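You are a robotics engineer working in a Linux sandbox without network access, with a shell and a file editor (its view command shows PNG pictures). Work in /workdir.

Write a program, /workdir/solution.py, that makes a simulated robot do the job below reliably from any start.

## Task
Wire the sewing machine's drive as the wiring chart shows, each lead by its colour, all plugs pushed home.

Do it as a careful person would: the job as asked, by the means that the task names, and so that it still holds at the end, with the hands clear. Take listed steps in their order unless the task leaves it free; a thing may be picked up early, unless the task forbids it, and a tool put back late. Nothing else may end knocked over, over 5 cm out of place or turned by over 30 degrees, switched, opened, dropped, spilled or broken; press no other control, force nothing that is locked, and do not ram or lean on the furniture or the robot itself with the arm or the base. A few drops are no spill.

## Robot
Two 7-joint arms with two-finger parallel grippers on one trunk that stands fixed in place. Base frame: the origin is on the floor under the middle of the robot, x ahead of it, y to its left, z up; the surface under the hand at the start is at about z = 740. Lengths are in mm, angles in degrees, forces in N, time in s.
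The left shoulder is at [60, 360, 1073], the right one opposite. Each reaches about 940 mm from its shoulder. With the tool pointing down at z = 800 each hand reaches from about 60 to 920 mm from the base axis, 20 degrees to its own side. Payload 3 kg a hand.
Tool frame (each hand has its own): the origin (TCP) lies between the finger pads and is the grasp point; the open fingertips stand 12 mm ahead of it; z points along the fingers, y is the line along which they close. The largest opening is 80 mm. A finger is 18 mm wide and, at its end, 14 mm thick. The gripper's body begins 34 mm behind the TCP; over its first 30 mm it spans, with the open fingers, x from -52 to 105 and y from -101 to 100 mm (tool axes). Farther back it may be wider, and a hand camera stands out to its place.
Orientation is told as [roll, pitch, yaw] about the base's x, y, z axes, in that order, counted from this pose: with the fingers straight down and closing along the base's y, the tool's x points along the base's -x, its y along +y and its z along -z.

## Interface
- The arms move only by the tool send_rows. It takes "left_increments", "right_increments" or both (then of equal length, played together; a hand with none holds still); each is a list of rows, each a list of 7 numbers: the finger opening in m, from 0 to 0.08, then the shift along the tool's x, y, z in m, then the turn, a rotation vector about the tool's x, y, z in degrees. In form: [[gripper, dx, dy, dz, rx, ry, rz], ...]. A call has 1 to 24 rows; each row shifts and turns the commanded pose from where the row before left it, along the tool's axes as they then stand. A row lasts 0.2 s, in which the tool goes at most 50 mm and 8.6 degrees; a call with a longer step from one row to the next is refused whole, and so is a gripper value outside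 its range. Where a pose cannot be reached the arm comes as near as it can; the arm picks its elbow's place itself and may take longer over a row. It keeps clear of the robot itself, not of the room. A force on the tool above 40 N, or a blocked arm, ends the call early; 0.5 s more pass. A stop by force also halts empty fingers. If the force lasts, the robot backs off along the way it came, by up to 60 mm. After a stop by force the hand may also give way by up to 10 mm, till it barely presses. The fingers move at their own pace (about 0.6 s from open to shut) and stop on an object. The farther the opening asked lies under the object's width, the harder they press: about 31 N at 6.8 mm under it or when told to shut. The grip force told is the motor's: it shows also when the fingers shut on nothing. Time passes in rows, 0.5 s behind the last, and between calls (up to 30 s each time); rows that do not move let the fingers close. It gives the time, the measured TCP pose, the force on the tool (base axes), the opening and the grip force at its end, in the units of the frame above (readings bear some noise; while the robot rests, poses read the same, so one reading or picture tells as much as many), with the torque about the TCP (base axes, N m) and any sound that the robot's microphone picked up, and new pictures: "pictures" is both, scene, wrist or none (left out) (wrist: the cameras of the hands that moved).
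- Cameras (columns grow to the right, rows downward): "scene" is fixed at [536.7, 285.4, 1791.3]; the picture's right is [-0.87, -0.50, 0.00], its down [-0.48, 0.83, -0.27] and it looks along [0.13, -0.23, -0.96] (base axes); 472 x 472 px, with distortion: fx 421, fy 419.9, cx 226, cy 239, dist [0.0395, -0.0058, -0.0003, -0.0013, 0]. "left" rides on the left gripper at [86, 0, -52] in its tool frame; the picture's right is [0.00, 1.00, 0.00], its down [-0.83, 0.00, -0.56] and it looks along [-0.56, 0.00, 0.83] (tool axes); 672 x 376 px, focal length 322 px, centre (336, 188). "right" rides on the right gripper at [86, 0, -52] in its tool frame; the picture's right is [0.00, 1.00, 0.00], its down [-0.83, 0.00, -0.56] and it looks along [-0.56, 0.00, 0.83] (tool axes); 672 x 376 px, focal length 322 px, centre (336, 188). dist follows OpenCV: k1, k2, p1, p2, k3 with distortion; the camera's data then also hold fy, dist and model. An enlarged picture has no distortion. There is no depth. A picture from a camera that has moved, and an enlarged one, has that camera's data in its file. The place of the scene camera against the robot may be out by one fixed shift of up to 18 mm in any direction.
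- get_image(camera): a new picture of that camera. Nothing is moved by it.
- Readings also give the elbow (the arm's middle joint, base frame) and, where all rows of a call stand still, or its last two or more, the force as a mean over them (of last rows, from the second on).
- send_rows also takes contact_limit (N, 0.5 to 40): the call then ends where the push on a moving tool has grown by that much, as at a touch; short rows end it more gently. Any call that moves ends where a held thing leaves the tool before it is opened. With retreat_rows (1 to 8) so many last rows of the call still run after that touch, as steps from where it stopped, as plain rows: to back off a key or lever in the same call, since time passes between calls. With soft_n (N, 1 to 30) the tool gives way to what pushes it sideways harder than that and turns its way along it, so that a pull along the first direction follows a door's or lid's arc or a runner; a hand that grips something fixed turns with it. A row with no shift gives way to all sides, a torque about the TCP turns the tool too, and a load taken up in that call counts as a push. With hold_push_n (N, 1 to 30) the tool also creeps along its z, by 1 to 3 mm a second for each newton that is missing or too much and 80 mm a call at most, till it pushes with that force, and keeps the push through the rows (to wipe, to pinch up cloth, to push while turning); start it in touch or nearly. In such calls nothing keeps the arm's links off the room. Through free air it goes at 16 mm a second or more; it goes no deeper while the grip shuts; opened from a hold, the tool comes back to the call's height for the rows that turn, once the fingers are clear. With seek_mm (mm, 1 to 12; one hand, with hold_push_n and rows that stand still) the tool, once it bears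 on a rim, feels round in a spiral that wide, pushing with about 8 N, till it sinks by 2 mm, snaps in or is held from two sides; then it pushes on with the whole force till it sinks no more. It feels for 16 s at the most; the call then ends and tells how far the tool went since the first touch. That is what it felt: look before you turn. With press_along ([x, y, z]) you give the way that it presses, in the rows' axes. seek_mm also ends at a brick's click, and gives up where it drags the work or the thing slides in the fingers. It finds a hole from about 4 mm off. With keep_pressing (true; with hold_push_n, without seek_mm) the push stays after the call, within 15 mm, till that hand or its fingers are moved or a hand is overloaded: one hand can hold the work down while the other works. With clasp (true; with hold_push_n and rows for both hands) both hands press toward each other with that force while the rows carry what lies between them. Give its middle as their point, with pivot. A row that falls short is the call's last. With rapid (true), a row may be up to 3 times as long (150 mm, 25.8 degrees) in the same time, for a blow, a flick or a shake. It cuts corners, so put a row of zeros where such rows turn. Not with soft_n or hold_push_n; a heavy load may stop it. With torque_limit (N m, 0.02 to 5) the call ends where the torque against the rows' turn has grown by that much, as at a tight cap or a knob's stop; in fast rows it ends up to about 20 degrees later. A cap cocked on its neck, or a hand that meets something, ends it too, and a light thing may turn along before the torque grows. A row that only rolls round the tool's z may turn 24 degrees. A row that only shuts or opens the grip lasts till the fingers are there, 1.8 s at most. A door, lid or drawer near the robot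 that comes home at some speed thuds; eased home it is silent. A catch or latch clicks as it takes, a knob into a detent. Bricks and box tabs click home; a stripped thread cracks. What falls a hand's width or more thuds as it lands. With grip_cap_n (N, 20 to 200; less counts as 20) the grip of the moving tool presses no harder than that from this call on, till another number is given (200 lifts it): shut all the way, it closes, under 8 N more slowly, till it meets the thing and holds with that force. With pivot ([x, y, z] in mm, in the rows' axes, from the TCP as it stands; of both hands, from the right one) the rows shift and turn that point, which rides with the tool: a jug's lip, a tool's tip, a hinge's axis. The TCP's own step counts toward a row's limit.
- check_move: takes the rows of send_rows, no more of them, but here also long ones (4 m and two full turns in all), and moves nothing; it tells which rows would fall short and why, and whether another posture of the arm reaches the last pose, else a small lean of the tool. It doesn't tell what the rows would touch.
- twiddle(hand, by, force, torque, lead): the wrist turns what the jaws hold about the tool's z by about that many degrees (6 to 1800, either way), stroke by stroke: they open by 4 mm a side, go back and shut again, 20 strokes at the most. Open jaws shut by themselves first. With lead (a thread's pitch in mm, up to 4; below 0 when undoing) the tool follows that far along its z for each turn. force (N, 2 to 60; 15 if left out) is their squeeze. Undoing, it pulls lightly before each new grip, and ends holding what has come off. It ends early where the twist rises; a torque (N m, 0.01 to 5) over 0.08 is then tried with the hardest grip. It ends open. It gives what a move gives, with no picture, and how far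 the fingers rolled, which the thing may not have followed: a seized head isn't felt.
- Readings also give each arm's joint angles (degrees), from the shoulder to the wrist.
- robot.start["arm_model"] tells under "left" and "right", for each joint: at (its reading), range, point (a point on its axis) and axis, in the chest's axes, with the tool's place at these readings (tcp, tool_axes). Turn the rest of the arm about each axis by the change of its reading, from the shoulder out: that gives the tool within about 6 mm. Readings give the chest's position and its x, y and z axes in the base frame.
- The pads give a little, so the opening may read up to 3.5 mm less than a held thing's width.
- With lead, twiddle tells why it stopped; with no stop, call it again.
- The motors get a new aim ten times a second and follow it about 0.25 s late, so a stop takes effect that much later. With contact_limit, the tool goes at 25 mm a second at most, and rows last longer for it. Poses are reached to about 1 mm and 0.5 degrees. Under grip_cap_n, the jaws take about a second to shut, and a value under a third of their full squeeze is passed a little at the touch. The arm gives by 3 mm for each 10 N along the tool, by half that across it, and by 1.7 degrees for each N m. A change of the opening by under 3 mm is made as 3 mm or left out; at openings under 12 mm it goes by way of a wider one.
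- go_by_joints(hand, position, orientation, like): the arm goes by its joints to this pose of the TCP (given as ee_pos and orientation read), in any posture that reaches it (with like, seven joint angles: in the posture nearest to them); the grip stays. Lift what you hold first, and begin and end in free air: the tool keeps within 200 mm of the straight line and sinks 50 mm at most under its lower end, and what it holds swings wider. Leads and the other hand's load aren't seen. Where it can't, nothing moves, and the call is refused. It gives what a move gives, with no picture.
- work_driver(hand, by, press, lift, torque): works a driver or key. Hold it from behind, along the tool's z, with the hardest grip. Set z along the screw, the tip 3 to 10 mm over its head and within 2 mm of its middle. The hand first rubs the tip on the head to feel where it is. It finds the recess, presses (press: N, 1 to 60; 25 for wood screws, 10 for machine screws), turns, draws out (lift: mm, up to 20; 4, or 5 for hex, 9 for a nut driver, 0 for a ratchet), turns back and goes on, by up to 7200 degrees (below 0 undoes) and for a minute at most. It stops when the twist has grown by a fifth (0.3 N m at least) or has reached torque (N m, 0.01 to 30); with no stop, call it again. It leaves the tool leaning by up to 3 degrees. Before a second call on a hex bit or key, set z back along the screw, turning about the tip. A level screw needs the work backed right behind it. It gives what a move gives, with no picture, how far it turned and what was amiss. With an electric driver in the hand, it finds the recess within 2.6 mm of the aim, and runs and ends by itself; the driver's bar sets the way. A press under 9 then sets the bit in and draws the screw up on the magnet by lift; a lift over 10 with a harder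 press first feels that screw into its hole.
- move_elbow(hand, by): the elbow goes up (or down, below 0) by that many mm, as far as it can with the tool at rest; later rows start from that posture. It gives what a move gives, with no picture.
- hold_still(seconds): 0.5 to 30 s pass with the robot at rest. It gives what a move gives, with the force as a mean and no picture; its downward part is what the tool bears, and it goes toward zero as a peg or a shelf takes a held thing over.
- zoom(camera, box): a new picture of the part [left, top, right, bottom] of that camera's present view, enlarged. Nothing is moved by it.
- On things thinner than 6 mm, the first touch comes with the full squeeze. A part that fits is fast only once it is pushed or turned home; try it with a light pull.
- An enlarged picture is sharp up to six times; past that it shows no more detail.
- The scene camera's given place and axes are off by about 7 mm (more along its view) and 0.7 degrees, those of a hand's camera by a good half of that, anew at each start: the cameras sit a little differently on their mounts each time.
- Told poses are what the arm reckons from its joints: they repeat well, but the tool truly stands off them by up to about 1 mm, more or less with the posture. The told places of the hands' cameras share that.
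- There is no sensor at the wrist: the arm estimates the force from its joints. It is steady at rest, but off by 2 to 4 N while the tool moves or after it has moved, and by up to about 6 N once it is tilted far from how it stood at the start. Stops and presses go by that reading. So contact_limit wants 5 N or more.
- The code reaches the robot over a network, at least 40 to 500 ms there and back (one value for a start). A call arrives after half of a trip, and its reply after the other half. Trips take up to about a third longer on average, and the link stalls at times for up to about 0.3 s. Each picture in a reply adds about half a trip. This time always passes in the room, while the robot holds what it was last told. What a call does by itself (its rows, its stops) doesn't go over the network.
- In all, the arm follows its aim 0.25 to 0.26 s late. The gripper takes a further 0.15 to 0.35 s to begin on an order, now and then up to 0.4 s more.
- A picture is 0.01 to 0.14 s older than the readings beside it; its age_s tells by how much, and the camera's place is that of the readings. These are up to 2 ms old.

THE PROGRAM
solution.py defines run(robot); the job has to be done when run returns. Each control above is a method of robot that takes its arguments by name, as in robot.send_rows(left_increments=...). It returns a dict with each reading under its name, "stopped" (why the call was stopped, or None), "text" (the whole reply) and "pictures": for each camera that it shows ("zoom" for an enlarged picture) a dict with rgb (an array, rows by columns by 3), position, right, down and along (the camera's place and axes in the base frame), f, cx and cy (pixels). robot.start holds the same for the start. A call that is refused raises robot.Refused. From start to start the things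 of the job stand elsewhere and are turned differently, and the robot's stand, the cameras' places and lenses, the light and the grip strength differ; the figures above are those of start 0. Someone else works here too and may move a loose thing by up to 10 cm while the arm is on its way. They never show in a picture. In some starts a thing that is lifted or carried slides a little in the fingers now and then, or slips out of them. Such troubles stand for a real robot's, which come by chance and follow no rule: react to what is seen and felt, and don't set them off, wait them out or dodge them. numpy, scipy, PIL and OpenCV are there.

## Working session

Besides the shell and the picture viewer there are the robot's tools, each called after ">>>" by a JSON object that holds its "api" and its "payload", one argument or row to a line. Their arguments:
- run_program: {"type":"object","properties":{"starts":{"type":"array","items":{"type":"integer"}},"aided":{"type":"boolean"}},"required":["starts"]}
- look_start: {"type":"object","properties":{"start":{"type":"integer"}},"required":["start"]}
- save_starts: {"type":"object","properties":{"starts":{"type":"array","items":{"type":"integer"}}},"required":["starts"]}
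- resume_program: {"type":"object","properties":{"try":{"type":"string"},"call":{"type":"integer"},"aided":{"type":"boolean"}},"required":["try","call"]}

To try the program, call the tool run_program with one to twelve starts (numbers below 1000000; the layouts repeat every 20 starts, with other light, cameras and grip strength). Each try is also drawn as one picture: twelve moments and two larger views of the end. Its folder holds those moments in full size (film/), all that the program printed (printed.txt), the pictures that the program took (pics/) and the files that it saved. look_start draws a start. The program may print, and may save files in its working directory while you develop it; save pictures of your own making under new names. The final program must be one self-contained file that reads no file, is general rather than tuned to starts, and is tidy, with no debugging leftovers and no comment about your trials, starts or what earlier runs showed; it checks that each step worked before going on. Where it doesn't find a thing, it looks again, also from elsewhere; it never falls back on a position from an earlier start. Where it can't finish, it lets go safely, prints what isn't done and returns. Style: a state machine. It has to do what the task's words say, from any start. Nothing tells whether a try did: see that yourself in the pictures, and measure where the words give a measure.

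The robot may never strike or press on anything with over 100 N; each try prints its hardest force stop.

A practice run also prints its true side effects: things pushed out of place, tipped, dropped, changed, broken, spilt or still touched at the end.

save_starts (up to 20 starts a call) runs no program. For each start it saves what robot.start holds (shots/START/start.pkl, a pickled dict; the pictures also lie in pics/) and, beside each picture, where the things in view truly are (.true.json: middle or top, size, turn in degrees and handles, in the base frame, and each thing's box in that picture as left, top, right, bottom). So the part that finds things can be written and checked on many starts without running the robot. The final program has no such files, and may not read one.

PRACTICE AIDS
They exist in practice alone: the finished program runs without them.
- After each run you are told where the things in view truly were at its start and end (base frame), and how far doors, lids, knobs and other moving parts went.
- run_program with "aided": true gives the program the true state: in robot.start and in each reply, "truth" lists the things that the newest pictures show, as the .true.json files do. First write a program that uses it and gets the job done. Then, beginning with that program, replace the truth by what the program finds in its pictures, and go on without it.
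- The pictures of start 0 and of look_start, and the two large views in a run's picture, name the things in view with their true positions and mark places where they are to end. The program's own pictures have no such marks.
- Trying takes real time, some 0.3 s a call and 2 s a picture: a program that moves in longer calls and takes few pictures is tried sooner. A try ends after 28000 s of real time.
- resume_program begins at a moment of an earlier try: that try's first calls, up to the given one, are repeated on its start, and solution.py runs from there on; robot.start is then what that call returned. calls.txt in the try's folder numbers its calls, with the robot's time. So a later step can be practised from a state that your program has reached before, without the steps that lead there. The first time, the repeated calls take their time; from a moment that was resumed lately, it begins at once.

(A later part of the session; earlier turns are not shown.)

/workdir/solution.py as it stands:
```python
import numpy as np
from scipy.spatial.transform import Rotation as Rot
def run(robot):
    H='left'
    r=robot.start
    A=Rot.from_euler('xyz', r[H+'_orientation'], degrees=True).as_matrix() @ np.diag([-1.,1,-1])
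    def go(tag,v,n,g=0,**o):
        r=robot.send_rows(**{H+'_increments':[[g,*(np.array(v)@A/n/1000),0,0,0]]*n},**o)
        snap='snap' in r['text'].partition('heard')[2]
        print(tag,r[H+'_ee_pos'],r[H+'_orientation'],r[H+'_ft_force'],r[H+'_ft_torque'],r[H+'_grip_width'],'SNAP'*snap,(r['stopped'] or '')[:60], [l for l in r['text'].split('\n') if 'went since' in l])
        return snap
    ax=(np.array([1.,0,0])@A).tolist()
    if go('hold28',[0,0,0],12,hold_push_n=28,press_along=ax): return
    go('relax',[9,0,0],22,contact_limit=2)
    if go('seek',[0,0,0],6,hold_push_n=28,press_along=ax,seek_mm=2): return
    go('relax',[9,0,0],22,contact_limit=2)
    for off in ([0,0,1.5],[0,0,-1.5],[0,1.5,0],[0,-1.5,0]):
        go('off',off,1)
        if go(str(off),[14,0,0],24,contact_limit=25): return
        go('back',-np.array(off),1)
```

View /workdir/v/m.png

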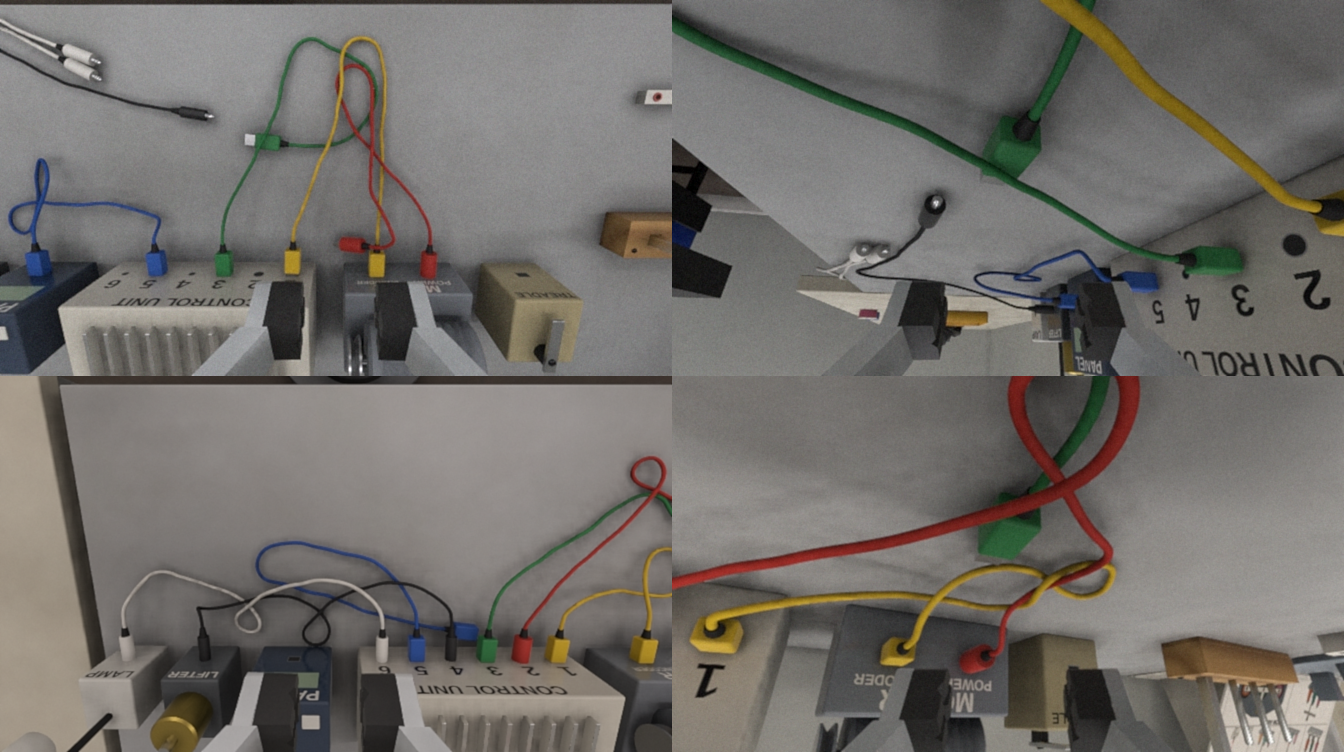

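```bash
cd /workdir && ls && wc -l src/*.py && cat b.sh && cat src/p0*.py src/p1*.py src/p2*.py
```

```text
__pycache__
b.sh
dev
pics
runs
shots
solution.py
src
start0
v
   57 src/p0_head.py
   69 src/p1_arm.py
  205 src/p2_hand.py
  132 src/p3_sockets.py
  170 src/p4_plugs.py
  202 src/p5_plan.py
  354 src/p6_job.py
 1189 total
#!/bin/bash
cd /workdir
if [ "$1" = final ]; then cat src/p[0-9]*.py > solution.py; else cat src/p[0-9]*.py dev/dbg.py > solution.py; for x in "$@"; do echo "$x" >> solution.py; done; fi
python -m py_compile solution.py && wc -l solution.py
"""Wires the sewing machine's drive: every lead from the control unit to the unit that the chart names.

Lengths are in mm, angles in degrees and forces in N, in the base frame unless told otherwise.
"""
import itertools
import math
from collections import Counter
from dataclasses import dataclass, replace

import cv2
import numpy as np
from scipy.ndimage import percentile_filter
from scipy.optimize import least_squares
from scipy.spatial.transform import Rotation as Rot

# The wiring chart: each lead's colour, its kind of plug, and its sockets on the control unit and on the other unit.
CHART = {
    'yellow': ('flat', '1', 'encoder'),
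    'red': ('thick', '2', 'power'),
    'green': ('flat', '3', 'treadle'),
    'black': ('thin', '4', 'lifter'),
    'blue': ('flat', '5', 'panel'),
    'white': ('thin', '6', 'lamp'),
}
SOCKET_KINDS = {name: kind for kind, *names in CHART.values() for name in names}
# The other units' sockets from the control unit outward, to its left (1) and to its right (-1).
UNIT_SOCKETS = {1: ('encoder', 'power', 'treadle'), -1: ('panel', 'lifter', 'lamp')}

TABLE = 740.0
TABLE_BOX = (np.array([-1e4, -1e4, 0]), np.array([1e4, 1e4, TABLE]))
SOCKET_HEIGHT = 34.0
X, Y, Z = np.eye(3)
FINGERS_DOWN = np.diag([-1.0, 1.0, -1.0])
CAMERA_IN_TOOL = np.array([86.0, 0.0, -52.0])


class Trouble(Exception):
    """A step could not be done."""


def tool_axes(yaw, lean):
    """The tool's axes with the fingers leaning from straight down toward the direction yaw."""
    return Rot.from_euler('yz', [-lean, yaw], degrees=True).as_matrix() @ FINGERS_DOWN


def heading(yaw):
    return np.array([math.cos(math.radians(yaw)), math.sin(math.radians(yaw)), 0.0])


def wrap(angle):
    return (angle + 180) % 360 - 180


def grid(*ranges):
    return np.array(list(itertools.product(*ranges)), float)


def turn(axis, angle):
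    """Rotation matrices about one axis, for an array of angles in radians."""
    return Rot.from_rotvec(np.multiply.outer(np.atleast_1d(angle), axis)).as_matrix()


def angle_about(axis, a, b):
    """The turn about the axis that brings a round to b."""
    return np.arctan2(np.cross(a, b) @ axis, np.sum(a * b, -1) - (a @ axis) * (b @ axis))


def two_turns(w1, w2, a, b, sign):
    """Angles (t1, t2) with turn(w1, t1) @ turn(w2, t2) @ a = b, for axes at right angles."""
    c1, c2 = b @ w1, a @ w2
    with np.errstate(invalid='ignore'):
        c3 = sign * np.sqrt(np.sum(a * a, -1) - c1 ** 2 - c2 ** 2)
    mid = c1[:, None] * w1 + c2[:, None] * w2 + c3[:, None] * np.cross(w1, w2)
    return angle_about(w1, mid, b), angle_about(w2, a, mid)


class Arm:
    """Kinematics of one arm, from the model that the robot tells."""

    def __init__(self, start, hand):
        model, chest = start['arm_model'][hand], np.array(start['chest position'])
        self.at, self.range = np.array(model['at']), np.array(model['range'])
        self.point, self.tcp = np.array(model['point']) + chest, np.array(model['tcp']) + chest
        self.axis = np.array(model['axis'])
        self.axis /= np.linalg.norm(self.axis, axis=1)[:, None]
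        self.tool = Rot.from_matrix(np.array(model['tool_axes']).T).as_matrix()

    def forward(self, q):
        """For postures q (n, 7): the TCPs, the tool axes and a point on every joint."""
        q = np.radians(np.atleast_2d(q) - self.at)
        R, t, joints = np.tile(np.eye(3), (len(q), 1, 1)), np.zeros((len(q), 3)), []
        for point, axis, angle in zip(self.point, self.axis, q.T):
            joints.append(R @ point + t)
            R = R @ turn(axis, angle)
            t = joints[-1] - R @ point
        return R @ self.tcp + t, R @ self.tool, np.stack(joints, 1)

    def postures(self, p, R):
        """A dense sample of the postures within the joint ranges that reach the pose."""
        w, shoulder, elbow, wrist = self.axis, self.point[0], self.point[3], self.point[4]
        t7 = np.radians(np.arange(*self.range[6], 2.0) - self.at[6])
        R7 = R @ self.tool.T
        R6 = R7 @ turn(w[6], -t7)
        reach = p + R7 @ (self.point[6] - self.tcp) + R6 @ (wrist - self.point[6]) - shoulder
        upper, fore = (v - w[3] * (v @ w[3]) for v in (shoulder - elbow, wrist - elbow))
        cos = (upper @ upper + fore @ fore - np.sum(reach ** 2, 1)) / (2 * np.linalg.norm(upper) * np.linalg.norm(fore))
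        ok = np.abs(cos) < 1
        t7, R6, reach = t7[ok], R6[ok], reach[ok]
        if not ok.any():
            return np.zeros((0, 7))
        bend = angle_about(w[3], fore, upper)
        t4 = bend - np.sign(bend) * np.arccos(cos[ok])
        back = turn(w[3], -t4) @ (shoulder - elbow) + elbow - wrist
        found = []
        for wrist_side in (1, -1):
            t5, t6 = np.nan_to_num(two_turns(w[4], w[5], -np.einsum('nji,nj->ni', R6, reach), back, wrist_side), nan=9.0)
            R3 = R6 @ (turn(w[3], t4) @ turn(w[4], t5) @ turn(w[5], t6)).transpose(0, 2, 1)
            for shoulder_side in (1, -1):
                t1, t2 = np.nan_to_num(two_turns(w[0], w[1], np.tile(w[2], (len(R3), 1)), R3 @ w[2], shoulder_side))
                t3 = angle_about(w[2], w[1], (turn(w[0], t1) @ turn(w[1], t2)).transpose(0, 2, 1) @ R3 @ w[1])
                found.append(np.degrees([t1, t2, t3, t4, t5, t6, t7]).T[t5 != 9.0] + self.at)
        middle = self.range.mean(1)
        q = (np.vstack(found) - middle + 180) % 360 - 180 + middle
        return q[np.all((q > self.range[:, 0]) & (q < self.range[:, 1]), 1)]


@dataclass
class View:
    """A picture with its camera; the columns of axes are the picture's right, down and along."""
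    rgb: np.ndarray
    place: np.ndarray
    axes: np.ndarray
    focal: float
    centre: np.ndarray

    def project(self, points):
        local = (points - self.place) @ self.axes
        return self.centre + self.focal * local[..., :2] / np.maximum(local[..., 2:], 1.0)

    def sample(self, image, points):
        """The image's values at a two-dimensional array of points; nan outside the picture."""
        return sample(image, self.project(points))

    def remounted(self, mount):
        """The same picture with its camera shifted and turned in its own axes."""
        return replace(self, place=self.place + self.axes @ mount[:3],
                       axes=self.axes @ Rot.from_rotvec(mount[3:], degrees=True).as_matrix())


def sample(image, pixels):
    return cv2.remap(image, pixels.astype(np.float32), None, cv2.INTER_LINEAR, borderValue=(np.nan,) * 4)


def hand_outline(opening):
    """Points on the hand's fingers, body, rear box and camera, in the tool's axes."""
    finger = np.vstack([grid([-9, 9], opening / 2 + np.array([0, 0.5, 1]) * thickness, [z])
                        for z, thickness in ((12, 15), (0, 17), (-12, 21), (-24, 26))])
    return np.vstack([
        finger, finger * [1, -1, 1],
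        grid([-13, 0, 13], np.linspace(-101, 101, 13), [-34]),
        grid([-22, 22], np.linspace(-101, 101, 13), [-46]),
        grid([-32, 32], np.linspace(-101, 101, 5), [-100]),
        grid([-52], [-17, 17], [-45, -88]),
        grid([91], [-22, -11, 0, 11, 22], [-47]),
        grid([108], [-22, -11, 0, 11, 22], [-70])])


def clearance(points, boxes):
    """How far points stand outside the nearest of some boxes, each given by two corners."""
    return np.min([np.maximum(low - points, points - high).max(-1) for low, high in boxes], 0)


class Hand:
    """One arm with its gripper and its camera."""

    def __init__(self, robot, name):
        self.robot, self.name = robot, name
        self.side = 1 if name == 'left' else -1
        self.arm = Arm(robot.start, name)
        self.opening = 80.0
        self.mount = np.zeros(6)
        self.bench = None
        self.heard = set()
        self.read(robot.start)

    def read(self, reply, aim=None):
        """Takes the readings of a reply and tells whether the hand got to its aim, from which further rows count."""
        self.tcp = np.array(reply[self.name + '_ee_pos'])
        self.axes = Rot.from_euler('xyz', reply[self.name + '_orientation'], degrees=True).as_matrix() @ FINGERS_DOWN
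        self.joints = np.array(reply[self.name + '_joint angles'])
        self.width = reply[self.name + '_grip_width']
        self.stopped = reply['stopped'] or ''
        self.heard |= set(reply['text'].partition('heard:')[2].partition('\n')[0].replace(',', ' ').split())
        miss = np.inf if aim is None or self.stopped else np.linalg.norm(aim[0] - self.tcp)
        self.aim = aim if miss < 14 else (self.tcp, self.axes)
        return miss < 2.5

    def rows(self, point, axes, step):
        """The arguments for a straight move from the present aim."""
        start, first = self.aim
        spin = Rot.from_matrix(first.T @ axes).as_rotvec(degrees=True)
        count = min(24, math.ceil(max(np.linalg.norm(point - start) / step, np.linalg.norm(spin) / 6, 1)))
        on_the_way = first @ Rot.from_rotvec(np.outer(np.arange(count) / count, spin), degrees=True).as_matrix()
        rows = [[self.opening / 1000, *((point - start) @ now / count / 1000), *(spin / count)] for now in on_the_way]
        return {self.name + '_increments': np.array(rows).tolist()}

    def line(self, point, axes=None, step=30.0, **options):
        """Goes straight to a pose near by, and tells whether it got there."""
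        start, first = self.aim
        axes = first if axes is None else axes
        arrived = self.read(self.robot.send_rows(**self.rows(point, axes, step), **options), (point, axes))
        if "on the row's line" in self.stopped and np.allclose(axes, first):
            way = (point - start) / np.linalg.norm(point - start)
            self.aim = start + way * (way @ (self.tcp - start)), axes
        return arrived

    def shift(self, by, **options):
        return self.line(self.aim[0] + by, **options)

    def grip(self, opening):
        self.opening = opening
        self.shift(np.zeros(3))

    def feel(self, point, axes=None):
        """Goes slowly to a pose where nothing should be in the way, and no cord should hold the hand back."""
        axes = self.aim[1] if axes is None else axes
        if 'fall short' in self.robot.check_move(**self.rows(point, axes, 20))['text']:
            self.travel(point, axes, slack=35)
        elif not self.line(point, axes, 20, contact_limit=10) and not self.line(point, axes, 3, contact_limit=7):
            raise Trouble(f'the {self.name} hand is held up at {np.round(self.tcp)}')

    def push(self, force, speed=0.6):
        """Goes toward the units until the push has grown by a force, and eases off there."""
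        self.line(np.r_[self.aim[0][0] + 24 * speed, self.tcp[1:]], step=speed, contact_limit=force)

    def seek(self, force):
        """Feels round for a hole in the units' faces and presses into it."""
        still = {self.name + '_increments': [[self.opening / 1000, 0, 0, 0, 0, 0, 0]] * 6}
        self.read(self.robot.send_rows(**still, hold_push_n=force, press_along=(X @ self.aim[1]).tolist(), seek_mm=4))
        if not self.stopped:
            self.push(2, speed=0.4)

    def look(self):
        shot = self.robot.get_image(camera=self.name)['pictures'][self.name]
        axes = Rot.from_matrix(np.array([shot['right'], shot['down'], shot['along']]).T).as_matrix()
        view = View(shot['rgb'], np.array(shot['position']), axes, shot['f'], np.array([shot['cx'], shot['cy']]))
        return view.remounted(self.mount)

    def strain(self, q):
        """How awkward postures are: near joint limits, with the elbow low or inward, or twisted."""
        margin = np.minimum(q - self.arm.range[:, 0], self.arm.range[:, 1] - q)
        elbow = self.arm.forward(q)[2][:, 3]
        return (np.sum(3 * np.exp(-margin / 4), 1) + (np.maximum(0, 1250 - elbow[:, 2]) / 120) ** 2
                + (np.maximum(0, 170 - self.side * elbow[:, 1]) / 80) ** 2
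                + np.abs(q[:, 4]) / 120 + 5 * (np.abs(q[:, 2]) > 115))

    def ease(self, point, axes):
        """The strain of the best posture for a pose."""
        options = self.arm.postures(point, axes)
        return self.strain(options).min() if len(options) else np.inf

    def route(self, first, last, slack, arch=0.0, depth=2):
        """Postures that lead on to the last one with the TCP within slack of a straight or arched way."""
        share = np.linspace(0, 1, 13)[:, None]
        tcp, axes, _ = self.arm.forward(first + share * (last - first))
        straight = tcp[0] + share * (tcp[-1] - tcp[0])
        if depth and (arch or np.linalg.norm(tcp - straight, axis=1).max() > slack):
            options = self.arm.postures(straight[6] + arch * (Z - X / 2), axes[6])
            if len(options):
                via = options[np.argmin(self.strain(options) + np.linalg.norm(options - (first + last) / 2, axis=1) / 15)]
                return self.route(first, via, slack, 0, depth - 1) + self.route(via, last, slack, 0, depth - 1)
        return [last]

    def is_clear(self, way, reach):
        """Whether the hand and the wrist stay clear on a way, and the TCP and the camera within reach of straight lines."""
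        q = np.vstack([np.linspace(a, b, 20) for a, b in zip(way, way[1:])])
        tcp, axes, joints = self.arm.forward(q)
        outline = tcp[:, None] + hand_outline(self.opening) @ axes.transpose(0, 2, 1)
        obstacles = self.bench.obstacles() if self.bench else [TABLE_BOX]
        room = np.minimum(clearance(outline, obstacles).min(1), clearance(joints[:, 3:], obstacles[:4]).min(1) - 70)
        ends = np.stack([tcp, tcp + axes @ CAMERA_IN_TOOL], 1)
        stray = np.linalg.norm(ends[:, None] - np.linspace(ends[0], ends[-1], 30), axis=3).min(1).max()
        low_enough = tcp[:, 2].min() > min(tcp[0, 2], tcp[-1, 2], TABLE + 100) - 12
        return room.min() > min(20, room[0] - 3, room[-1] - 3) and stray < reach and low_enough

    def ways(self, point, axes, slack):
        """Clear ways to a pose, as lists of postures, the best first."""
        goals = self.arm.postures(point, axes)
        if not len(goals):
            return
        cost = self.strain(goals) + np.linalg.norm(goals - self.joints, axis=1) / 200
        distinct = []
        for index in np.argsort(cost):
            if all(np.linalg.norm(goals[index] - goals[other]) > 40 for other in distinct):
                distinct.append(index)
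        for index, arch in sorted(itertools.product(distinct[:6], (0, 40, 100)), key=lambda c: cost[c[0]] + c[1] / 80):
            way = self.route(self.joints, goals[index], slack, arch)
            if self.is_clear([self.joints] + way, 2 * slack + 1.2 * arch):
                yield way

    def hop(self, point, axes, posture):
        angles = Rot.from_matrix(axes @ FINGERS_DOWN).as_euler('xyz', degrees=True)
        reply = self.robot.go_by_joints(hand=self.name, position=point.tolist(), orientation=angles.tolist(),
                                        like=posture.tolist())
        return self.read(reply, (point, axes))

    def travel(self, point, axes, slack=70.0):
        """Goes through free air to a pose, in a posture that leaves room to move on from there."""
        for attempt in range(4):
            way = next(itertools.islice(self.ways(point, axes, slack), attempt, None), None)
            if way is None:
                break
            tcps, frames, _ = self.arm.forward(np.array(way))
            tcps[-1], frames[-1] = point, axes
            try:
                if all(self.hop(*stage) for stage in zip(tcps, frames, way)):
                    return
            except self.robot.Refused:
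                continue
            if self.stopped:
                break
        raise Trouble(f'the {self.name} hand has no free way to {np.round(point)}')

    def aim_camera(self, place, yaw, lean):
        axes = tool_axes(yaw, lean)
        self.travel(place - axes @ CAMERA_IN_TOOL, axes)

    def park(self):
        self.travel(np.array([350.0, 480.0 * self.side, TABLE + 340]), FINGERS_DOWN)
```

```bash
cd /workdir && cat src/p5*.py src/p6*.py
```

```text
LEAN = 30.0
HOLD_BACK = 9.0
CORD_REACH = 400.0
# Plugs nearer to the units than the first figure are drawn out to the second, where the hand has room for them.
TOO_NEAR, FAR_ENOUGH = 70.0, 88.0


def grasp_height(lean):
    """The TCP's height at which the fingertips just clear the table."""
    return TABLE + 0.5 + 12 * np.cos(np.radians(lean)) + 9 * np.sin(np.radians(lean))


def moved(poses, ahead, aside=0.0):
    """Poses (x, y, yaw) shifted along and across their own headings."""
    x, y, yaw = poses.T
    cos, sin = np.cos(np.radians(yaw)), np.sin(np.radians(yaw))
    return np.column_stack([x + ahead * cos - aside * sin, y + ahead * sin + aside * cos, yaw])


@dataclass
class Grasp:
    """A way to take a plug. A hold from 'behind' suits its socket; one on its 'body' or 'cord' serves to move it.

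    The fingers come down askew to the plug by skew, and run_in short of their place, if a neighbour lies there.
    """
    plug: Plug
    hold: str
    x: float
    y: float
    yaw: float
    lean: float
    opening: float
    skew: float
    run_in: float
    cost: float

    def pose(self, back=0.0):
        return np.array([self.x, self.y, grasp_height(self.lean)]) - back * heading(self.yaw), tool_axes(self.yaw, self.lean)


class Bench:
    """The table in front of the row of units, and the plugs that stand out of their sockets."""

    def __init__(self, middle):
        self.face, self.middle = middle[0], middle[1]
        self.area = np.array([[self.face - 288, self.middle - 428], [self.face - 8, self.middle + 445]])
        self.seated = {}
        self.failed = []

    def obstacles(self):
        """Boxes round the table, the units, the wall, the things to the left and the seated plugs."""
        return [TABLE_BOX,
                (np.array([self.face, -1e4, 0]), np.array([1e4, 1e4, TABLE + 180])),
                (np.array([self.face + 190, -1e4, 0]), np.array([1e4, 1e4, 1e4])),
                (np.array([self.face - 300, self.middle + 475, 0]), np.array([1e4, 1e4, TABLE + 240])),
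                *[(socket - [45, 9, 100], socket + [0, 9, 8]) for socket in self.seated.values()]]

    def room(self, poses, lean, opening):
        """How far the hand stays from the obstacles when it is down at poses (x, y, yaw)."""
        axes = Rot.from_euler('yz', np.column_stack([-lean, poses[:, 2]]), degrees=True).as_matrix() @ FINGERS_DOWN
        outlines = hand_outline(0) + opening[:, None, None] * (hand_outline(1) - hand_outline(0))
        points = np.column_stack([poses[:, :2], grasp_height(lean)])[:, None] + outlines @ axes.transpose(0, 2, 1)
        return clearance(points.astype(np.float32), self.obstacles()[1:]).min(1)


class Clutter:
    """What lies round one plug, as maps of the table with one cell for a millimetre."""

    def __init__(self, bench, view, maps, plugs, plug):
        self.bench, self.plug, self.corner = bench, plug, plug.middle[:2] - 300
        self.neighbours = [other for other in plugs if other is not plug]
        self.cells = table_grid(self.corner, self.corner + 600, 1.0, TABLE + 3)
        self.own, self.others = self.distances([plug]), self.distances(self.neighbours)
        self.own_colour = np.nan_to_num(view.sample(maps[plug.colour], self.cells))
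        lying = np.nan_to_num(view.sample(np.max([maps[colour] for colour in CHART], 0), self.cells))
        hidden = np.zeros(view.rgb.shape[:2], np.float32)
        for each in plugs:
            cv2.fillPoly(hidden, [np.round(view.project(each.placed(each.contour(view)))).astype(np.int32)], 1)
        hidden = np.nan_to_num(view.sample(cv2.dilate(hidden, np.ones((7, 7))), self.cells))
        self.cords = (ramp(lying, 0.5, 0.9) * (1 - hidden) * (np.minimum(self.own, self.others) > 3)).astype(np.float32)

    def distances(self, plugs):
        return np.min([np.full(self.cells.shape[:2], 100, np.float32)] + [plug.distance(self.cells) for plug in plugs], 0)

    def under(self, chart, poses, ahead, aside):
        """A map's values at points given ahead of and aside from poses (x, y, yaw); each has one row for a pose."""
        cos, sin = np.cos(np.radians(poses[:, 2:3])), np.sin(np.radians(poses[:, 2:3]))
        cells = np.dstack([poses[:, 1:2] + ahead * sin + aside * cos, poses[:, 0:1] + ahead * cos - aside * sin])
        return np.nan_to_num(sample(chart, cells - self.corner[::-1]))

    def finger_room(self, chart, poses, opening):
        """The least value of a map of distances under the open fingers."""
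        ahead, out, side = grid(np.linspace(-10, 12, 9), [0, 4, 9, 14.5], [-1, 1]).T
        return self.under(chart, poses, ahead, side * (opening[:, None] / 2 + out)).min(1)

    def hindrance(self, poses, lean, opening, cost):
        """Adds the cost of bringing the hand down at poses (x, y, yaw); infinite where it would meet a hard thing."""
        finger_room = self.finger_room(self.others, poses, opening)
        ahead, out, side = grid(np.linspace(-10, 12, 7), np.linspace(0, 0.5, 5), [-1, 1]).T
        between = self.under(self.others, poses, ahead, side * opening[:, None] * out).min(1)
        ahead, out, side = grid(np.linspace(-6, 8, 6), np.linspace(0, 1, 11), [-1, 1]).T
        cords = self.under(self.cords, poses, ahead, side * (6 + out * (opening[:, None] / 2 + 10))).mean(1)
        ahead, aside = grid(np.linspace(-125, -97, 6), np.linspace(-23, 23, 9)).T
        camera_room = np.where(lean > 26, self.under(self.others, poses, ahead, aside).min(1), 100)
        cost = cost + 25 * cords + 3 * ramp(finger_room, 4, 0.5) ** 2 + 1.5 * ramp(camera_room, 8, 1)
        cost[(finger_room < 0.7) | (between < 0.5) | (camera_room < 1)] = np.inf
        for grasp in self.bench.failed:
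            near = np.hypot(poses[:, 0] - grasp.x, poses[:, 1] - grasp.y) < 10
            cost += 4 * (near & (np.abs(wrap(poses[:, 2] - grasp.yaw)) < 20))
        return self.cramped(poses, lean, opening, cost)

    def cramped(self, poses, lean, opening, cost):
        """Adds the cost of coming close to the units or to seated plugs."""
        left = cost < np.inf
        if left.any():
            room = self.bench.room(poses[left], lean[left], opening[left])
            cost[left] += np.where(room > 3, 2 * ramp(room, 10, 3), np.inf)
        return cost

    def ranked(self, hold, held, options, cost, own):
        """The grasps at held poses with options (ahead, aside, skew, lean, opening, run_in), the best first."""
        ahead, aside, skew, lean, opening, run_in = options.T
        poses = moved(held + np.outer(skew, Z), ahead, aside)
        own_room = self.finger_room(own, poses, opening)
        cost = np.where(own_room > 0.7, cost + 3 * ramp(own_room, 4, 0.5) ** 2 + opening / 60 + np.abs(aside) / 8, np.inf)
        cost = self.hindrance(moved(poses, -run_in), lean, opening, cost)
        cost[run_in > 0] = self.cramped(*(each[run_in > 0] for each in (poses, lean, opening, cost)))
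        return [Grasp(self.plug, hold, *poses[index], lean[index], opening[index], skew[index], run_in[index], cost[index])
                for index in np.argsort(cost)[:200] if cost[index] < np.inf]

    def trace_cord(self):
        """Poses along the plug's cord from its sleeve on, each heading toward the plug."""
        poses = [moved(self.plug.pose[None], SLEEVE_END)[0]]
        bends = np.arange(-40, 41, 5)
        while len(poses) < 20:
            tries = poses[-1] + np.outer(bends, Z)
            scores = self.under(self.own_colour, tries, -np.arange(2.0, 17), np.zeros(15)).mean(1) - np.abs(bends) / 300
            if scores.max() < 0.2:
                break
            poses.append(moved(tries[[np.argmax(scores)]], -8.0)[0])
        return np.array(poses)

    def grasps(self, hold):
        """The ways to take the plug with one kind of hold, the best first."""
        plug = self.plug
        if hold == 'behind':
            leans, snug = [LEAN] if plug.colour == 'blue' else [LEAN, 26], plug.width + np.array([6, 8, 12])
            options = np.vstack([
                grid([-HOLD_BACK], np.arange(-3, 3.1, 0.5), [-7.5, 0, 7.5], leans, snug, [0, 22, 34]),
                grid([-HOLD_BACK], np.arange(-8, 9, 2), np.arange(-45, 46, 7.5), leans, plug.width + np.arange(10, 35, 4), [0])])
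            cost = np.abs(options[:, 2]) / 18 + (LEAN - options[:, 3]) / 2 + options[:, 5] / 9
            return self.ranked(hold, plug.pose, options, cost, self.own)
        if hold == 'body':
            options = grid([-8, -4, 0], [-4, 0, 4], np.arange(-180, 180, 7.5), [10, LEAN], np.arange(24, 67, 6), [0])
            cost = 2 + (wrap(2 * options[:, 2]) / 70) ** 2 + np.abs(options[:, 0] + 2) / 8 + (np.abs(options[:, 2]) > 90)
            return self.ranked(hold, plug.pose, options, cost, self.own)
        cord = self.trace_cord()
        drawn = np.ones(self.own.shape, np.uint8)
        cv2.polylines(drawn, [np.round(cord[:, 1::-1] - self.corner[::-1]).astype(np.int32)], False, 0)
        off_cord = cv2.distanceTransform(drawn, cv2.DIST_L2, 3) - 2.5
        self.cords = self.cords * (off_cord > 2)
        skews = np.arange(-180, 180, 15)
        options = grid(range(len(cord)), [-3], [0], skews[np.abs(wrap(2 * skews)) < 121], [10, LEAN], [18, 26, 36, 48], [0])
        cost = 10 + options[:, 0] / 4 + (wrap(2 * options[:, 3]) / 70) ** 2
        return self.ranked(hold, cord[options[:, 0].astype(int)], options[:, 1:], cost, np.minimum(self.own, off_cord))

    def spots(self, grasp, squared, anchors):
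        """Where the hand may lay the held plug down so that it can be taken from behind, the best first.

        If the plug is squared, the fingers have turned it into line as they shut.
        """
        plug, bench = self.plug, self.bench
        xs = bench.face - np.arange(FAR_ENOUGH, 215, 9)
        laid = grid(xs, plug.y + np.arange(-120, 121, 15), plug.yaw + np.arange(-105, 106, 15))
        shift, swing = laid[:, :2] - plug.middle[:2], laid[:, 2] - plug.yaw
        sprung = laid - np.outer(swing / 2, Z)
        reserved = [replace(other, x=bench.face - FAR_ENOUGH) for other in self.neighbours if bench.face - other.x < TOO_NEAR]
        ahead, aside = grid(np.linspace(-30, 26, 15), [-8, 0, 8]).T
        taken = np.minimum(self.others, self.distances(reserved))
        plug_room = np.minimum(*(self.under(taken, poses, ahead, aside).min(1) for poses in (laid, sprung)))
        cost = 8 * self.under(self.cords * (self.own > 25), laid, ahead, aside).mean(1) + 6 * ramp(plug_room, 22, 8)
        cost += np.hypot(*shift.T) / 60 + np.abs(shift @ heading(plug.yaw)[:2]) / 50 + np.abs(swing) / 45
        cost += 4 * ramp(np.hypot(*shift.T), 25, 12) + ramp(np.abs(wrap(sprung[:, 2])), 90, 130) * 3
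        for other in self.neighbours:
            if other.colour == plug.colour and np.linalg.norm(other.middle - plug.middle) < 90:
                across = heading(plug.yaw + 90)[:2]
                cost += 6 * ((laid[:, :2] - other.middle[:2]) @ across * ((plug.middle - other.middle)[:2] @ across) < 0)
        held_yaw = plug.yaw + squared * wrap(2 * grasp.skew) / 2
        offset = grasp.pose()[0] - plug.middle
        hands = moved(laid, offset @ heading(held_yaw), offset @ heading(held_yaw + 90)) + (grasp.yaw - held_yaw) * Z
        inside = np.all((hands[:, :2] > bench.area[0] + [15, 60]) & (hands[:, :2] < bench.area[1] - [0, 100]), 1)
        for anchor in anchors:
            inside &= np.hypot(*(laid[:, :2] - anchor[:2]).T) < CORD_REACH
        cost[(plug_room < 3) | ~inside] = np.inf
        each = np.ones(len(laid))
        cost = self.hindrance(hands, grasp.lean * each, grasp.opening * each, cost)
        cost = np.min([self.hindrance(moved(sprung + skew * Z, -HOLD_BACK), LEAN * each, (plug.width + 10) * each, cost + abs(skew) / 40)
                       for skew in (-35, 0, 35)], 0)
        return [replace(grasp, x=hands[index, 0], y=hands[index, 1], yaw=hands[index, 2], run_in=0, cost=cost[index])
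                for index in np.argsort(cost)[:40] if cost[index] < np.inf]


HOVER = 60.0
# Places of the camera before the units' faces, out from the control unit's middle and over the table, with the lean.
OUTLOOKS = [(185, 150, 370, -21), (130, 30, 280, -16), (130, 290, 280, -16), (290, 150, 300, 0)]
COLOURS = {name: colour for colour, (_, *names) in CHART.items() for name in names}


class Job:
    """The state machine. Each state is a method that does one step, checks it and returns the next state."""

    def __init__(self, robot):
        self.robot = robot
        self.hand, self.other = Hand(robot, 'right'), Hand(robot, 'left')
        self.bench = None
        self.sockets = {}
        self.checked, self.stuck = set(), set()
        self.troubles = self.misses = 0
        self.tries = Counter()
        self.overview = self.maps = self.plugs = None
        self.clutter = self.grasp = self.socket = self.touch = None

    def run(self):
        state = self.survey
        while state is not None:
            try:
                state = state()
            except (Trouble, self.robot.Refused) as trouble:
                print(f'{state.__name__}: {trouble}')
                self.troubles += 1
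                state = self.recover if self.troubles < 20 else None

    def vacant(self, colour):
        """The sockets that a lead has still to go into."""
        return [name for name in CHART[colour][1:] if not self.bench or name not in self.bench.seated]

    def leads(self, hand):
        return [colour for colour, (_, _, unit) in CHART.items() if unit in UNIT_SOCKETS[hand.side]]

    def to_wire(self, hand):
        return [colour for colour in self.leads(hand) if self.vacant(colour) and self.tries[colour] < 12 and hand not in self.stuck]

    def change_hands(self):
        """Gives the turn to the other hand if it has work, so that both sides are wired from the units outward."""
        hands = [self.other, self.hand]
        busy = [hand for hand in hands if self.to_wire(hand)] or [hand for hand in hands[::-1] if hand not in self.checked]
        if not busy or busy[0] is self.other:
            self.hand.park()
            self.hand, self.other = hands
        self.misses = 0
        if not busy:
            return None
        if self.hand not in self.sockets:
            return self.survey
        return self.look if self.to_wire(self.hand) else self.check

    def survey(self):
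        """Finds the sockets on this hand's side, and how its camera sits."""
        hand = self.hand
        hand.aim_camera(np.array([330.0, 60.0 * hand.side, TABLE + 200]), 0, 25)
        wide = hand.look()
        shift, _ = camera_shift(wide)
        middle, match = find_control_unit(wide.remounted(np.r_[shift, 0, 0, 0]))
        if match < 0.3:
            raise Trouble('the control unit is not seen')
        hand.bench = self.bench or Bench(middle)
        close = []
        for aside in (60, 210, 340):
            hand.aim_camera(middle + [-170, aside * hand.side, 55], 0, 30)
            close.append(hand.look())
        self.sockets[hand], hand.mount = locate_sockets(wide, close, shift, middle, hand.side)
        if self.bench is None:
            self.bench = hand.bench = Bench(np.mean([self.sockets[hand][number] for number in '123456'], 0))
        return self.look

    def look_down(self, outlook):
        before, out, height, lean = outlook
        self.hand.aim_camera(np.array([self.bench.face - before, self.bench.middle + out * self.hand.side, TABLE + height]), 0, lean)
        self.overview = self.hand.look()
        self.maps = colour_maps(self.overview, self.bench.area)

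    def look(self):
        """Finds the loose plugs from above and chooses one, with the way to take it."""
        if 'pop' in self.hand.heard:
            return self.check
        if not self.to_wire(self.hand):
            return self.change_hands
        self.look_down(OUTLOOKS[self.misses])
        self.plugs = [plug for colour in filter(self.vacant, CHART) for plug in self.loose_plugs(colour)]
        best = None
        for rank, plug, socket in sorted(self.tasks(), key=lambda task: task[0]):
            if best is None or rank < best[0]:
                best = min(filter(None, [best, self.plan(rank, plug, socket)]), key=lambda plan: plan[0], default=None)
        if best is None:
            self.misses += 1
            if self.misses < len(OUTLOOKS):
                return self.look
            self.stuck.add(self.hand)
            return self.change_hands
        _, self.clutter, self.grasp, self.socket = best
        self.misses = 0
        return self.change_hands if self.socket and self.other not in self.sockets else self.approach

    def anchors(self, colour):
        """The sockets in which a lead is seated."""
        return [self.bench.seated[name] for name in CHART[colour][1:] if name in self.bench.seated]

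    def loose_plugs(self, colour):
        """The plugs of a lead that the overview shows on the table."""
        def is_loose(plug):
            pixel = self.overview.project(plug.middle)
            apart = all(np.linalg.norm(self.overview.project(socket - 20 * X) - pixel) > 18 for socket in self.anchors(colour))
            return apart and plug.placed(20 * X[None])[0, 0] < self.bench.face and plug.match > (0.35 if self.misses else 0.45)

        return list(filter(is_loose, find_plugs(self.overview, self.maps, self.bench.area, colour)))[:len(self.vacant(colour))]

    def tasks(self):
        """The plugs to deal with, each with its rank and its socket, or with None if it is only to be moved.

        Plugs close to the units are drawn out first. Then the leads follow from the units outward, so that no seated
        plug overhangs a loose one, and each plug goes to the socket that leaves its cord uncrossed.
        """
        face, sockets = self.bench.face, self.sockets[self.hand]
        pairs = [[plug for plug in self.plugs if plug.colour == colour] for colour in self.to_wire(self.hand)]
        pairs = sorted(filter(None, pairs), key=lambda pair: (len(self.vacant(pair[0].colour)), -max(plug.x for plug in pair)))
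        for order, pair in enumerate(pairs):
            names = sorted(self.vacant(pair[0].colour), key=lambda name: sockets[name][1])
            ahead = sum(heading(plug.yaw) for plug in pair)
            for plug, name in zip(sorted(pair, key=lambda plug: np.cross(ahead, plug.middle)[2]), names):
                yield 10 + 8 * order + 2 * (name in UNIT_SOCKETS[self.hand.side]), plug, name
                if face - plug.x < TOO_NEAR and len(names) == 2 and self.tries[plug.colour] < 5:
                    place = replace(plug, x=face - FAR_ENOUGH)
                    in_the_way = [other for other in self.plugs if other is not plug and other.distance(place.placed(place.body())).min() < 16]
                    yield 0, min(in_the_way + [plug], key=lambda other: other.x), None

    def plan(self, rank, plug, socket):
        """The best way to take a plug that the arm can reach; it keeps its socket only if it is held from behind."""
        clutter, best = Clutter(self.bench, self.overview, self.maps, self.plugs, plug), None
        for hold in ('behind', 'body', 'cord'):
            grasp = next((grasp for grasp in clutter.grasps(hold)[::8] if self.hand.ease(*grasp.pose()) < 6), None)
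            if grasp is not None:
                cost = rank + grasp.cost + (3 if socket and hold != 'behind' else 0)
                if best is None or cost < best[0]:
                    best = cost, clutter, grasp, socket if hold == 'behind' else None
                if grasp.cost < 5:
                    break
        return best

    def above(self, grasp):
        """A pose over a grasp that keeps well off the units."""
        point, axes = grasp.pose(grasp.run_in)
        room = self.bench.face - (point + hand_outline(grasp.opening) @ axes.T)[:, 0].max()
        return point + HOVER * Z - max(0, 20 - room) * X, axes

    def approach(self):
        """Looks from close by whether the chosen plug still lies there, and centres the grasp on it."""
        hand, grasp, plug = self.hand, self.grasp, self.grasp.plug
        self.bench.failed.append(grasp)
        self.checked, self.stuck = set(), set()
        self.tries[plug.colour] += 1
        point, axes = self.above(grasp)
        hand.travel(point + 50 * Z, axes)
        hand.opening = grasp.opening
        hand.line(point, axes, step=12)
        if grasp.hold != 'cord':
            view = hand.look()
            closer = fit_plug(view, colour_maps(view, plug.middle[:2] + [[-90], [90]]), plug)
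            across = heading(grasp.yaw + 90)
            off = (closer.middle - plug.middle) @ across
            if closer.match < 0.3 or abs(off) > 4:
                raise Trouble(f'the {plug.colour} plug is not where it was seen')
            self.grasp = replace(grasp, x=grasp.x + 0.7 * off * across[0], y=grasp.y + 0.7 * off * across[1])
        return self.take

    def lower(self, point):
        """Comes straight down to a point as far as it can, and tells how far above it the hand stopped."""
        if self.hand.tcp[2] > point[2] + 48:
            self.hand.feel(point + 45 * Z)
        self.hand.line(point, step=3, contact_limit=8)
        return np.linalg.norm(self.hand.tcp - point)

    def take(self):
        """Lowers the fingers round the plug and shuts them."""
        hand, grasp, plug = self.hand, self.grasp, self.grasp.plug
        short = self.lower(grasp.pose(grasp.run_in)[0])
        if grasp.run_in and short < 6:
            hand.line(grasp.pose()[0] + max(0.5, short) * Z, step=3, contact_limit=8)
            short = self.lower(grasp.pose()[0])
        if short > 4.5:
            raise Trouble(f'the fingers met something at the {plug.colour} plug')
        hand.grip(0)
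        if hand.width < 1.0:
            raise Trouble(f'the fingers missed the {plug.colour} plug')
        return self.carry if self.socket and self.held_squarely() else self.move_aside

    def held_squarely(self):
        return abs(self.hand.width - self.grasp.plug.width + 0.9) < 1.4

    def move_aside(self):
        """Takes the plug, just above the table, to where the hand has room to take it from behind."""
        hand, grasp, plug = self.hand, self.grasp, self.grasp.plug
        spots = self.clutter.spots(grasp, hand.width < plug.width + 2, self.anchors(plug.colour))
        spots.append(replace(grasp, x=max(grasp.x - 40, self.bench.face - 200)))
        self.grasp = next((spot for spot in spots if hand.ease(*spot.pose()) < 6), grasp)
        point, axes = self.grasp.pose()
        lift = 10 if np.linalg.norm(point - hand.tcp) < 60 else 22
        hand.feel(hand.aim[0] + lift * Z)
        hand.feel(point + lift * Z, axes)
        return self.put_down

    def put_down(self):
        """Lays the held plug on the table and lets it go."""
        self.lower(self.grasp.pose()[0] + 0.5 * Z)
        self.hand.grip(min(80, self.hand.width + 9))
        return self.rise

    def rise(self):
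        """Takes the empty hand up slowly, so that a cord that has caught on it is felt."""
        hand = self.hand
        hand.feel(hand.aim[0] + [-3, 0, 40])
        hand.feel(np.r_[min(hand.tcp[0], self.bench.face - 120), hand.tcp[1], TABLE + 240])
        done = self.socket and not self.vacant(COLOURS[self.socket])
        self.socket = None
        return self.change_hands if done and 'pop' not in hand.heard else self.look

    def before_socket(self):
        """Where the TCP stands with the held plug's tip 12 mm in front of its socket."""
        plug = self.grasp.plug
        back = HOLD_BACK + BODY_END + TIP_LENGTHS[plug.kind] + 12
        return self.sockets[self.hand][self.socket] + [-back, 0, self.touch[2] - plug.middle[2]]

    def carry(self):
        """Brings the plug in front of its socket, turning it well away from the units."""
        hand, face = self.hand, self.bench.face
        self.touch = hand.tcp
        before, axes = self.before_socket() + 8 * Z, tool_axes(0, self.grasp.lean)
        hand.feel(hand.aim[0] + [-3, 0, 40])
        hand.feel(np.r_[min(hand.tcp[0], face - 140), hand.tcp[1], before[2] + 25])
        hand.feel(before + [-35, 0, 25], axes)
        hand.travel(*hand.aim, slack=35)
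        hand.feel(before + [-3, 0, 14])
        hand.feel(before)
        if not self.held_squarely():
            raise Trouble(f'the {self.grasp.plug.colour} plug has slipped')
        return self.touch_face

    def touch_face(self):
        """Touches the unit just above the socket, which tells how far the tip stands out of the fingers."""
        hand, before = self.hand, self.before_socket()
        hand.push(5, speed=1.0)
        touched, self.touch = bool(hand.stopped), np.r_[hand.tcp[0], before[1:]]
        if not touched or self.bench.face - hand.tcp[0] < TIP_LENGTHS[self.grasp.plug.kind] + 15:
            return self.take_back
        hand.shift(-3 * X)
        hand.line(self.touch - 3 * X, step=4)
        return self.enter

    def depth(self):
        return self.hand.tcp[0] - self.touch[0]

    def enter(self):
        """Brings the tip into the socket, feeling round for it if it bears on the rim."""
        hand = self.hand
        hand.heard.discard('snap')
        hand.push(8, speed=0.8)
        if self.depth() < 1.8:
            hand.seek(14)
        return self.push_home if self.depth() > 1.8 else self.take_back

    def push_home(self):
        """Pushes ever harder until the plug snaps home."""
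        for force in (16, 22, 27, 32):
            if 'snap' not in self.hand.heard:
                self.hand.push(force)
        return self.let_go

    def let_go(self):
        hand = self.hand
        hand.grip(self.grasp.plug.width + 6)
        self.bench.seated[self.socket] = self.sockets[hand][self.socket]
        self.bench.failed.clear()
        return self.rise if 'snap' in hand.heard else self.push_from_behind

    def take_back(self):
        """Draws a plug that will not go in away from its socket, to lay it down where it lay."""
        hand = self.hand
        point, axes = self.grasp.pose()
        hand.shift(-15 * X, step=4)
        hand.feel(hand.aim[0] + [-30, 0, 30])
        hand.feel(np.r_[min(point[0], self.bench.face - 140), point[1], hand.aim[0][2]], axes)
        hand.feel(*self.above(replace(self.grasp, run_in=0)))
        self.socket = None
        return self.put_down

    def push_from_behind(self):
        """Pushes on the back of the plug's body, with the fingers either side of its sleeve."""
        hand, axes = self.hand, tool_axes(0, LEAN)
        home = self.sockets[hand][self.socket] + [-2 * BODY_END - 13.8, 0, 5]
        hand.feel(home - 11 * X, axes)
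        hand.grip(8.5)
        for force in (5, 22, 32):
            if 'snap' not in hand.heard:
                hand.push(force)
        hand.grip(20)
        hand.heard.add('pop')
        return self.rise

    def check(self):
        """Looks whether the plugs on this hand's side sit home, from several places if it is in doubt."""
        hand, seated = self.hand, self.bench.seated
        hand.heard.discard('pop')
        gaps = {name: np.inf for name in seated if COLOURS[name] in self.leads(hand)}
        for outlook in OUTLOOKS[:3]:
            if any(gap > 2.5 for gap in gaps.values()):
                self.look_down(outlook)
                for name in gaps:
                    plug = fit_seated(self.overview, self.maps, COLOURS[name], self.sockets[hand][name])
                    if plug.match > 0.25:
                        gaps[name] = min(gaps[name], self.sockets[hand][name][0] - BODY_END - plug.x)
        self.gaps = gaps
        for name, gap in gaps.items():
            if gap == np.inf:
                del seated[name]
            elif gap > 2.5 and self.tries[name] < 2:
                self.tries[name] += 1
                self.socket = name
                return self.reach_behind
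        self.checked.add(hand)
        return self.look

    def reach_behind(self):
        """Comes down behind a plug that stands proud, with the fingers either side of its cord."""
        hand = self.hand
        hand.travel(self.sockets[hand][self.socket] + [-56, 0, 60], tool_axes(0, LEAN))
        hand.grip(24)
        hand.heard.discard('snap')
        return self.push_from_behind

    def recover(self):
        """Lays down whatever is held, and rises clear."""
        hand = self.hand
        if hand not in self.sockets:
            return self.survey
        self.socket = None
        if hand.opening < 5 and hand.width > 1:
            hand.line(np.r_[min(hand.tcp[0], self.bench.face - 110), hand.aim[0][1:]], step=5, contact_limit=8)
            hand.line(np.r_[hand.aim[0][:2], TABLE + 17], step=5, contact_limit=8)
        if hand.opening < 12:
            hand.grip(min(80, hand.width + 9))
        return self.rise if hand.tcp[2] < TABLE + 230 else self.look


def run(robot):
    Job(robot).run()
```

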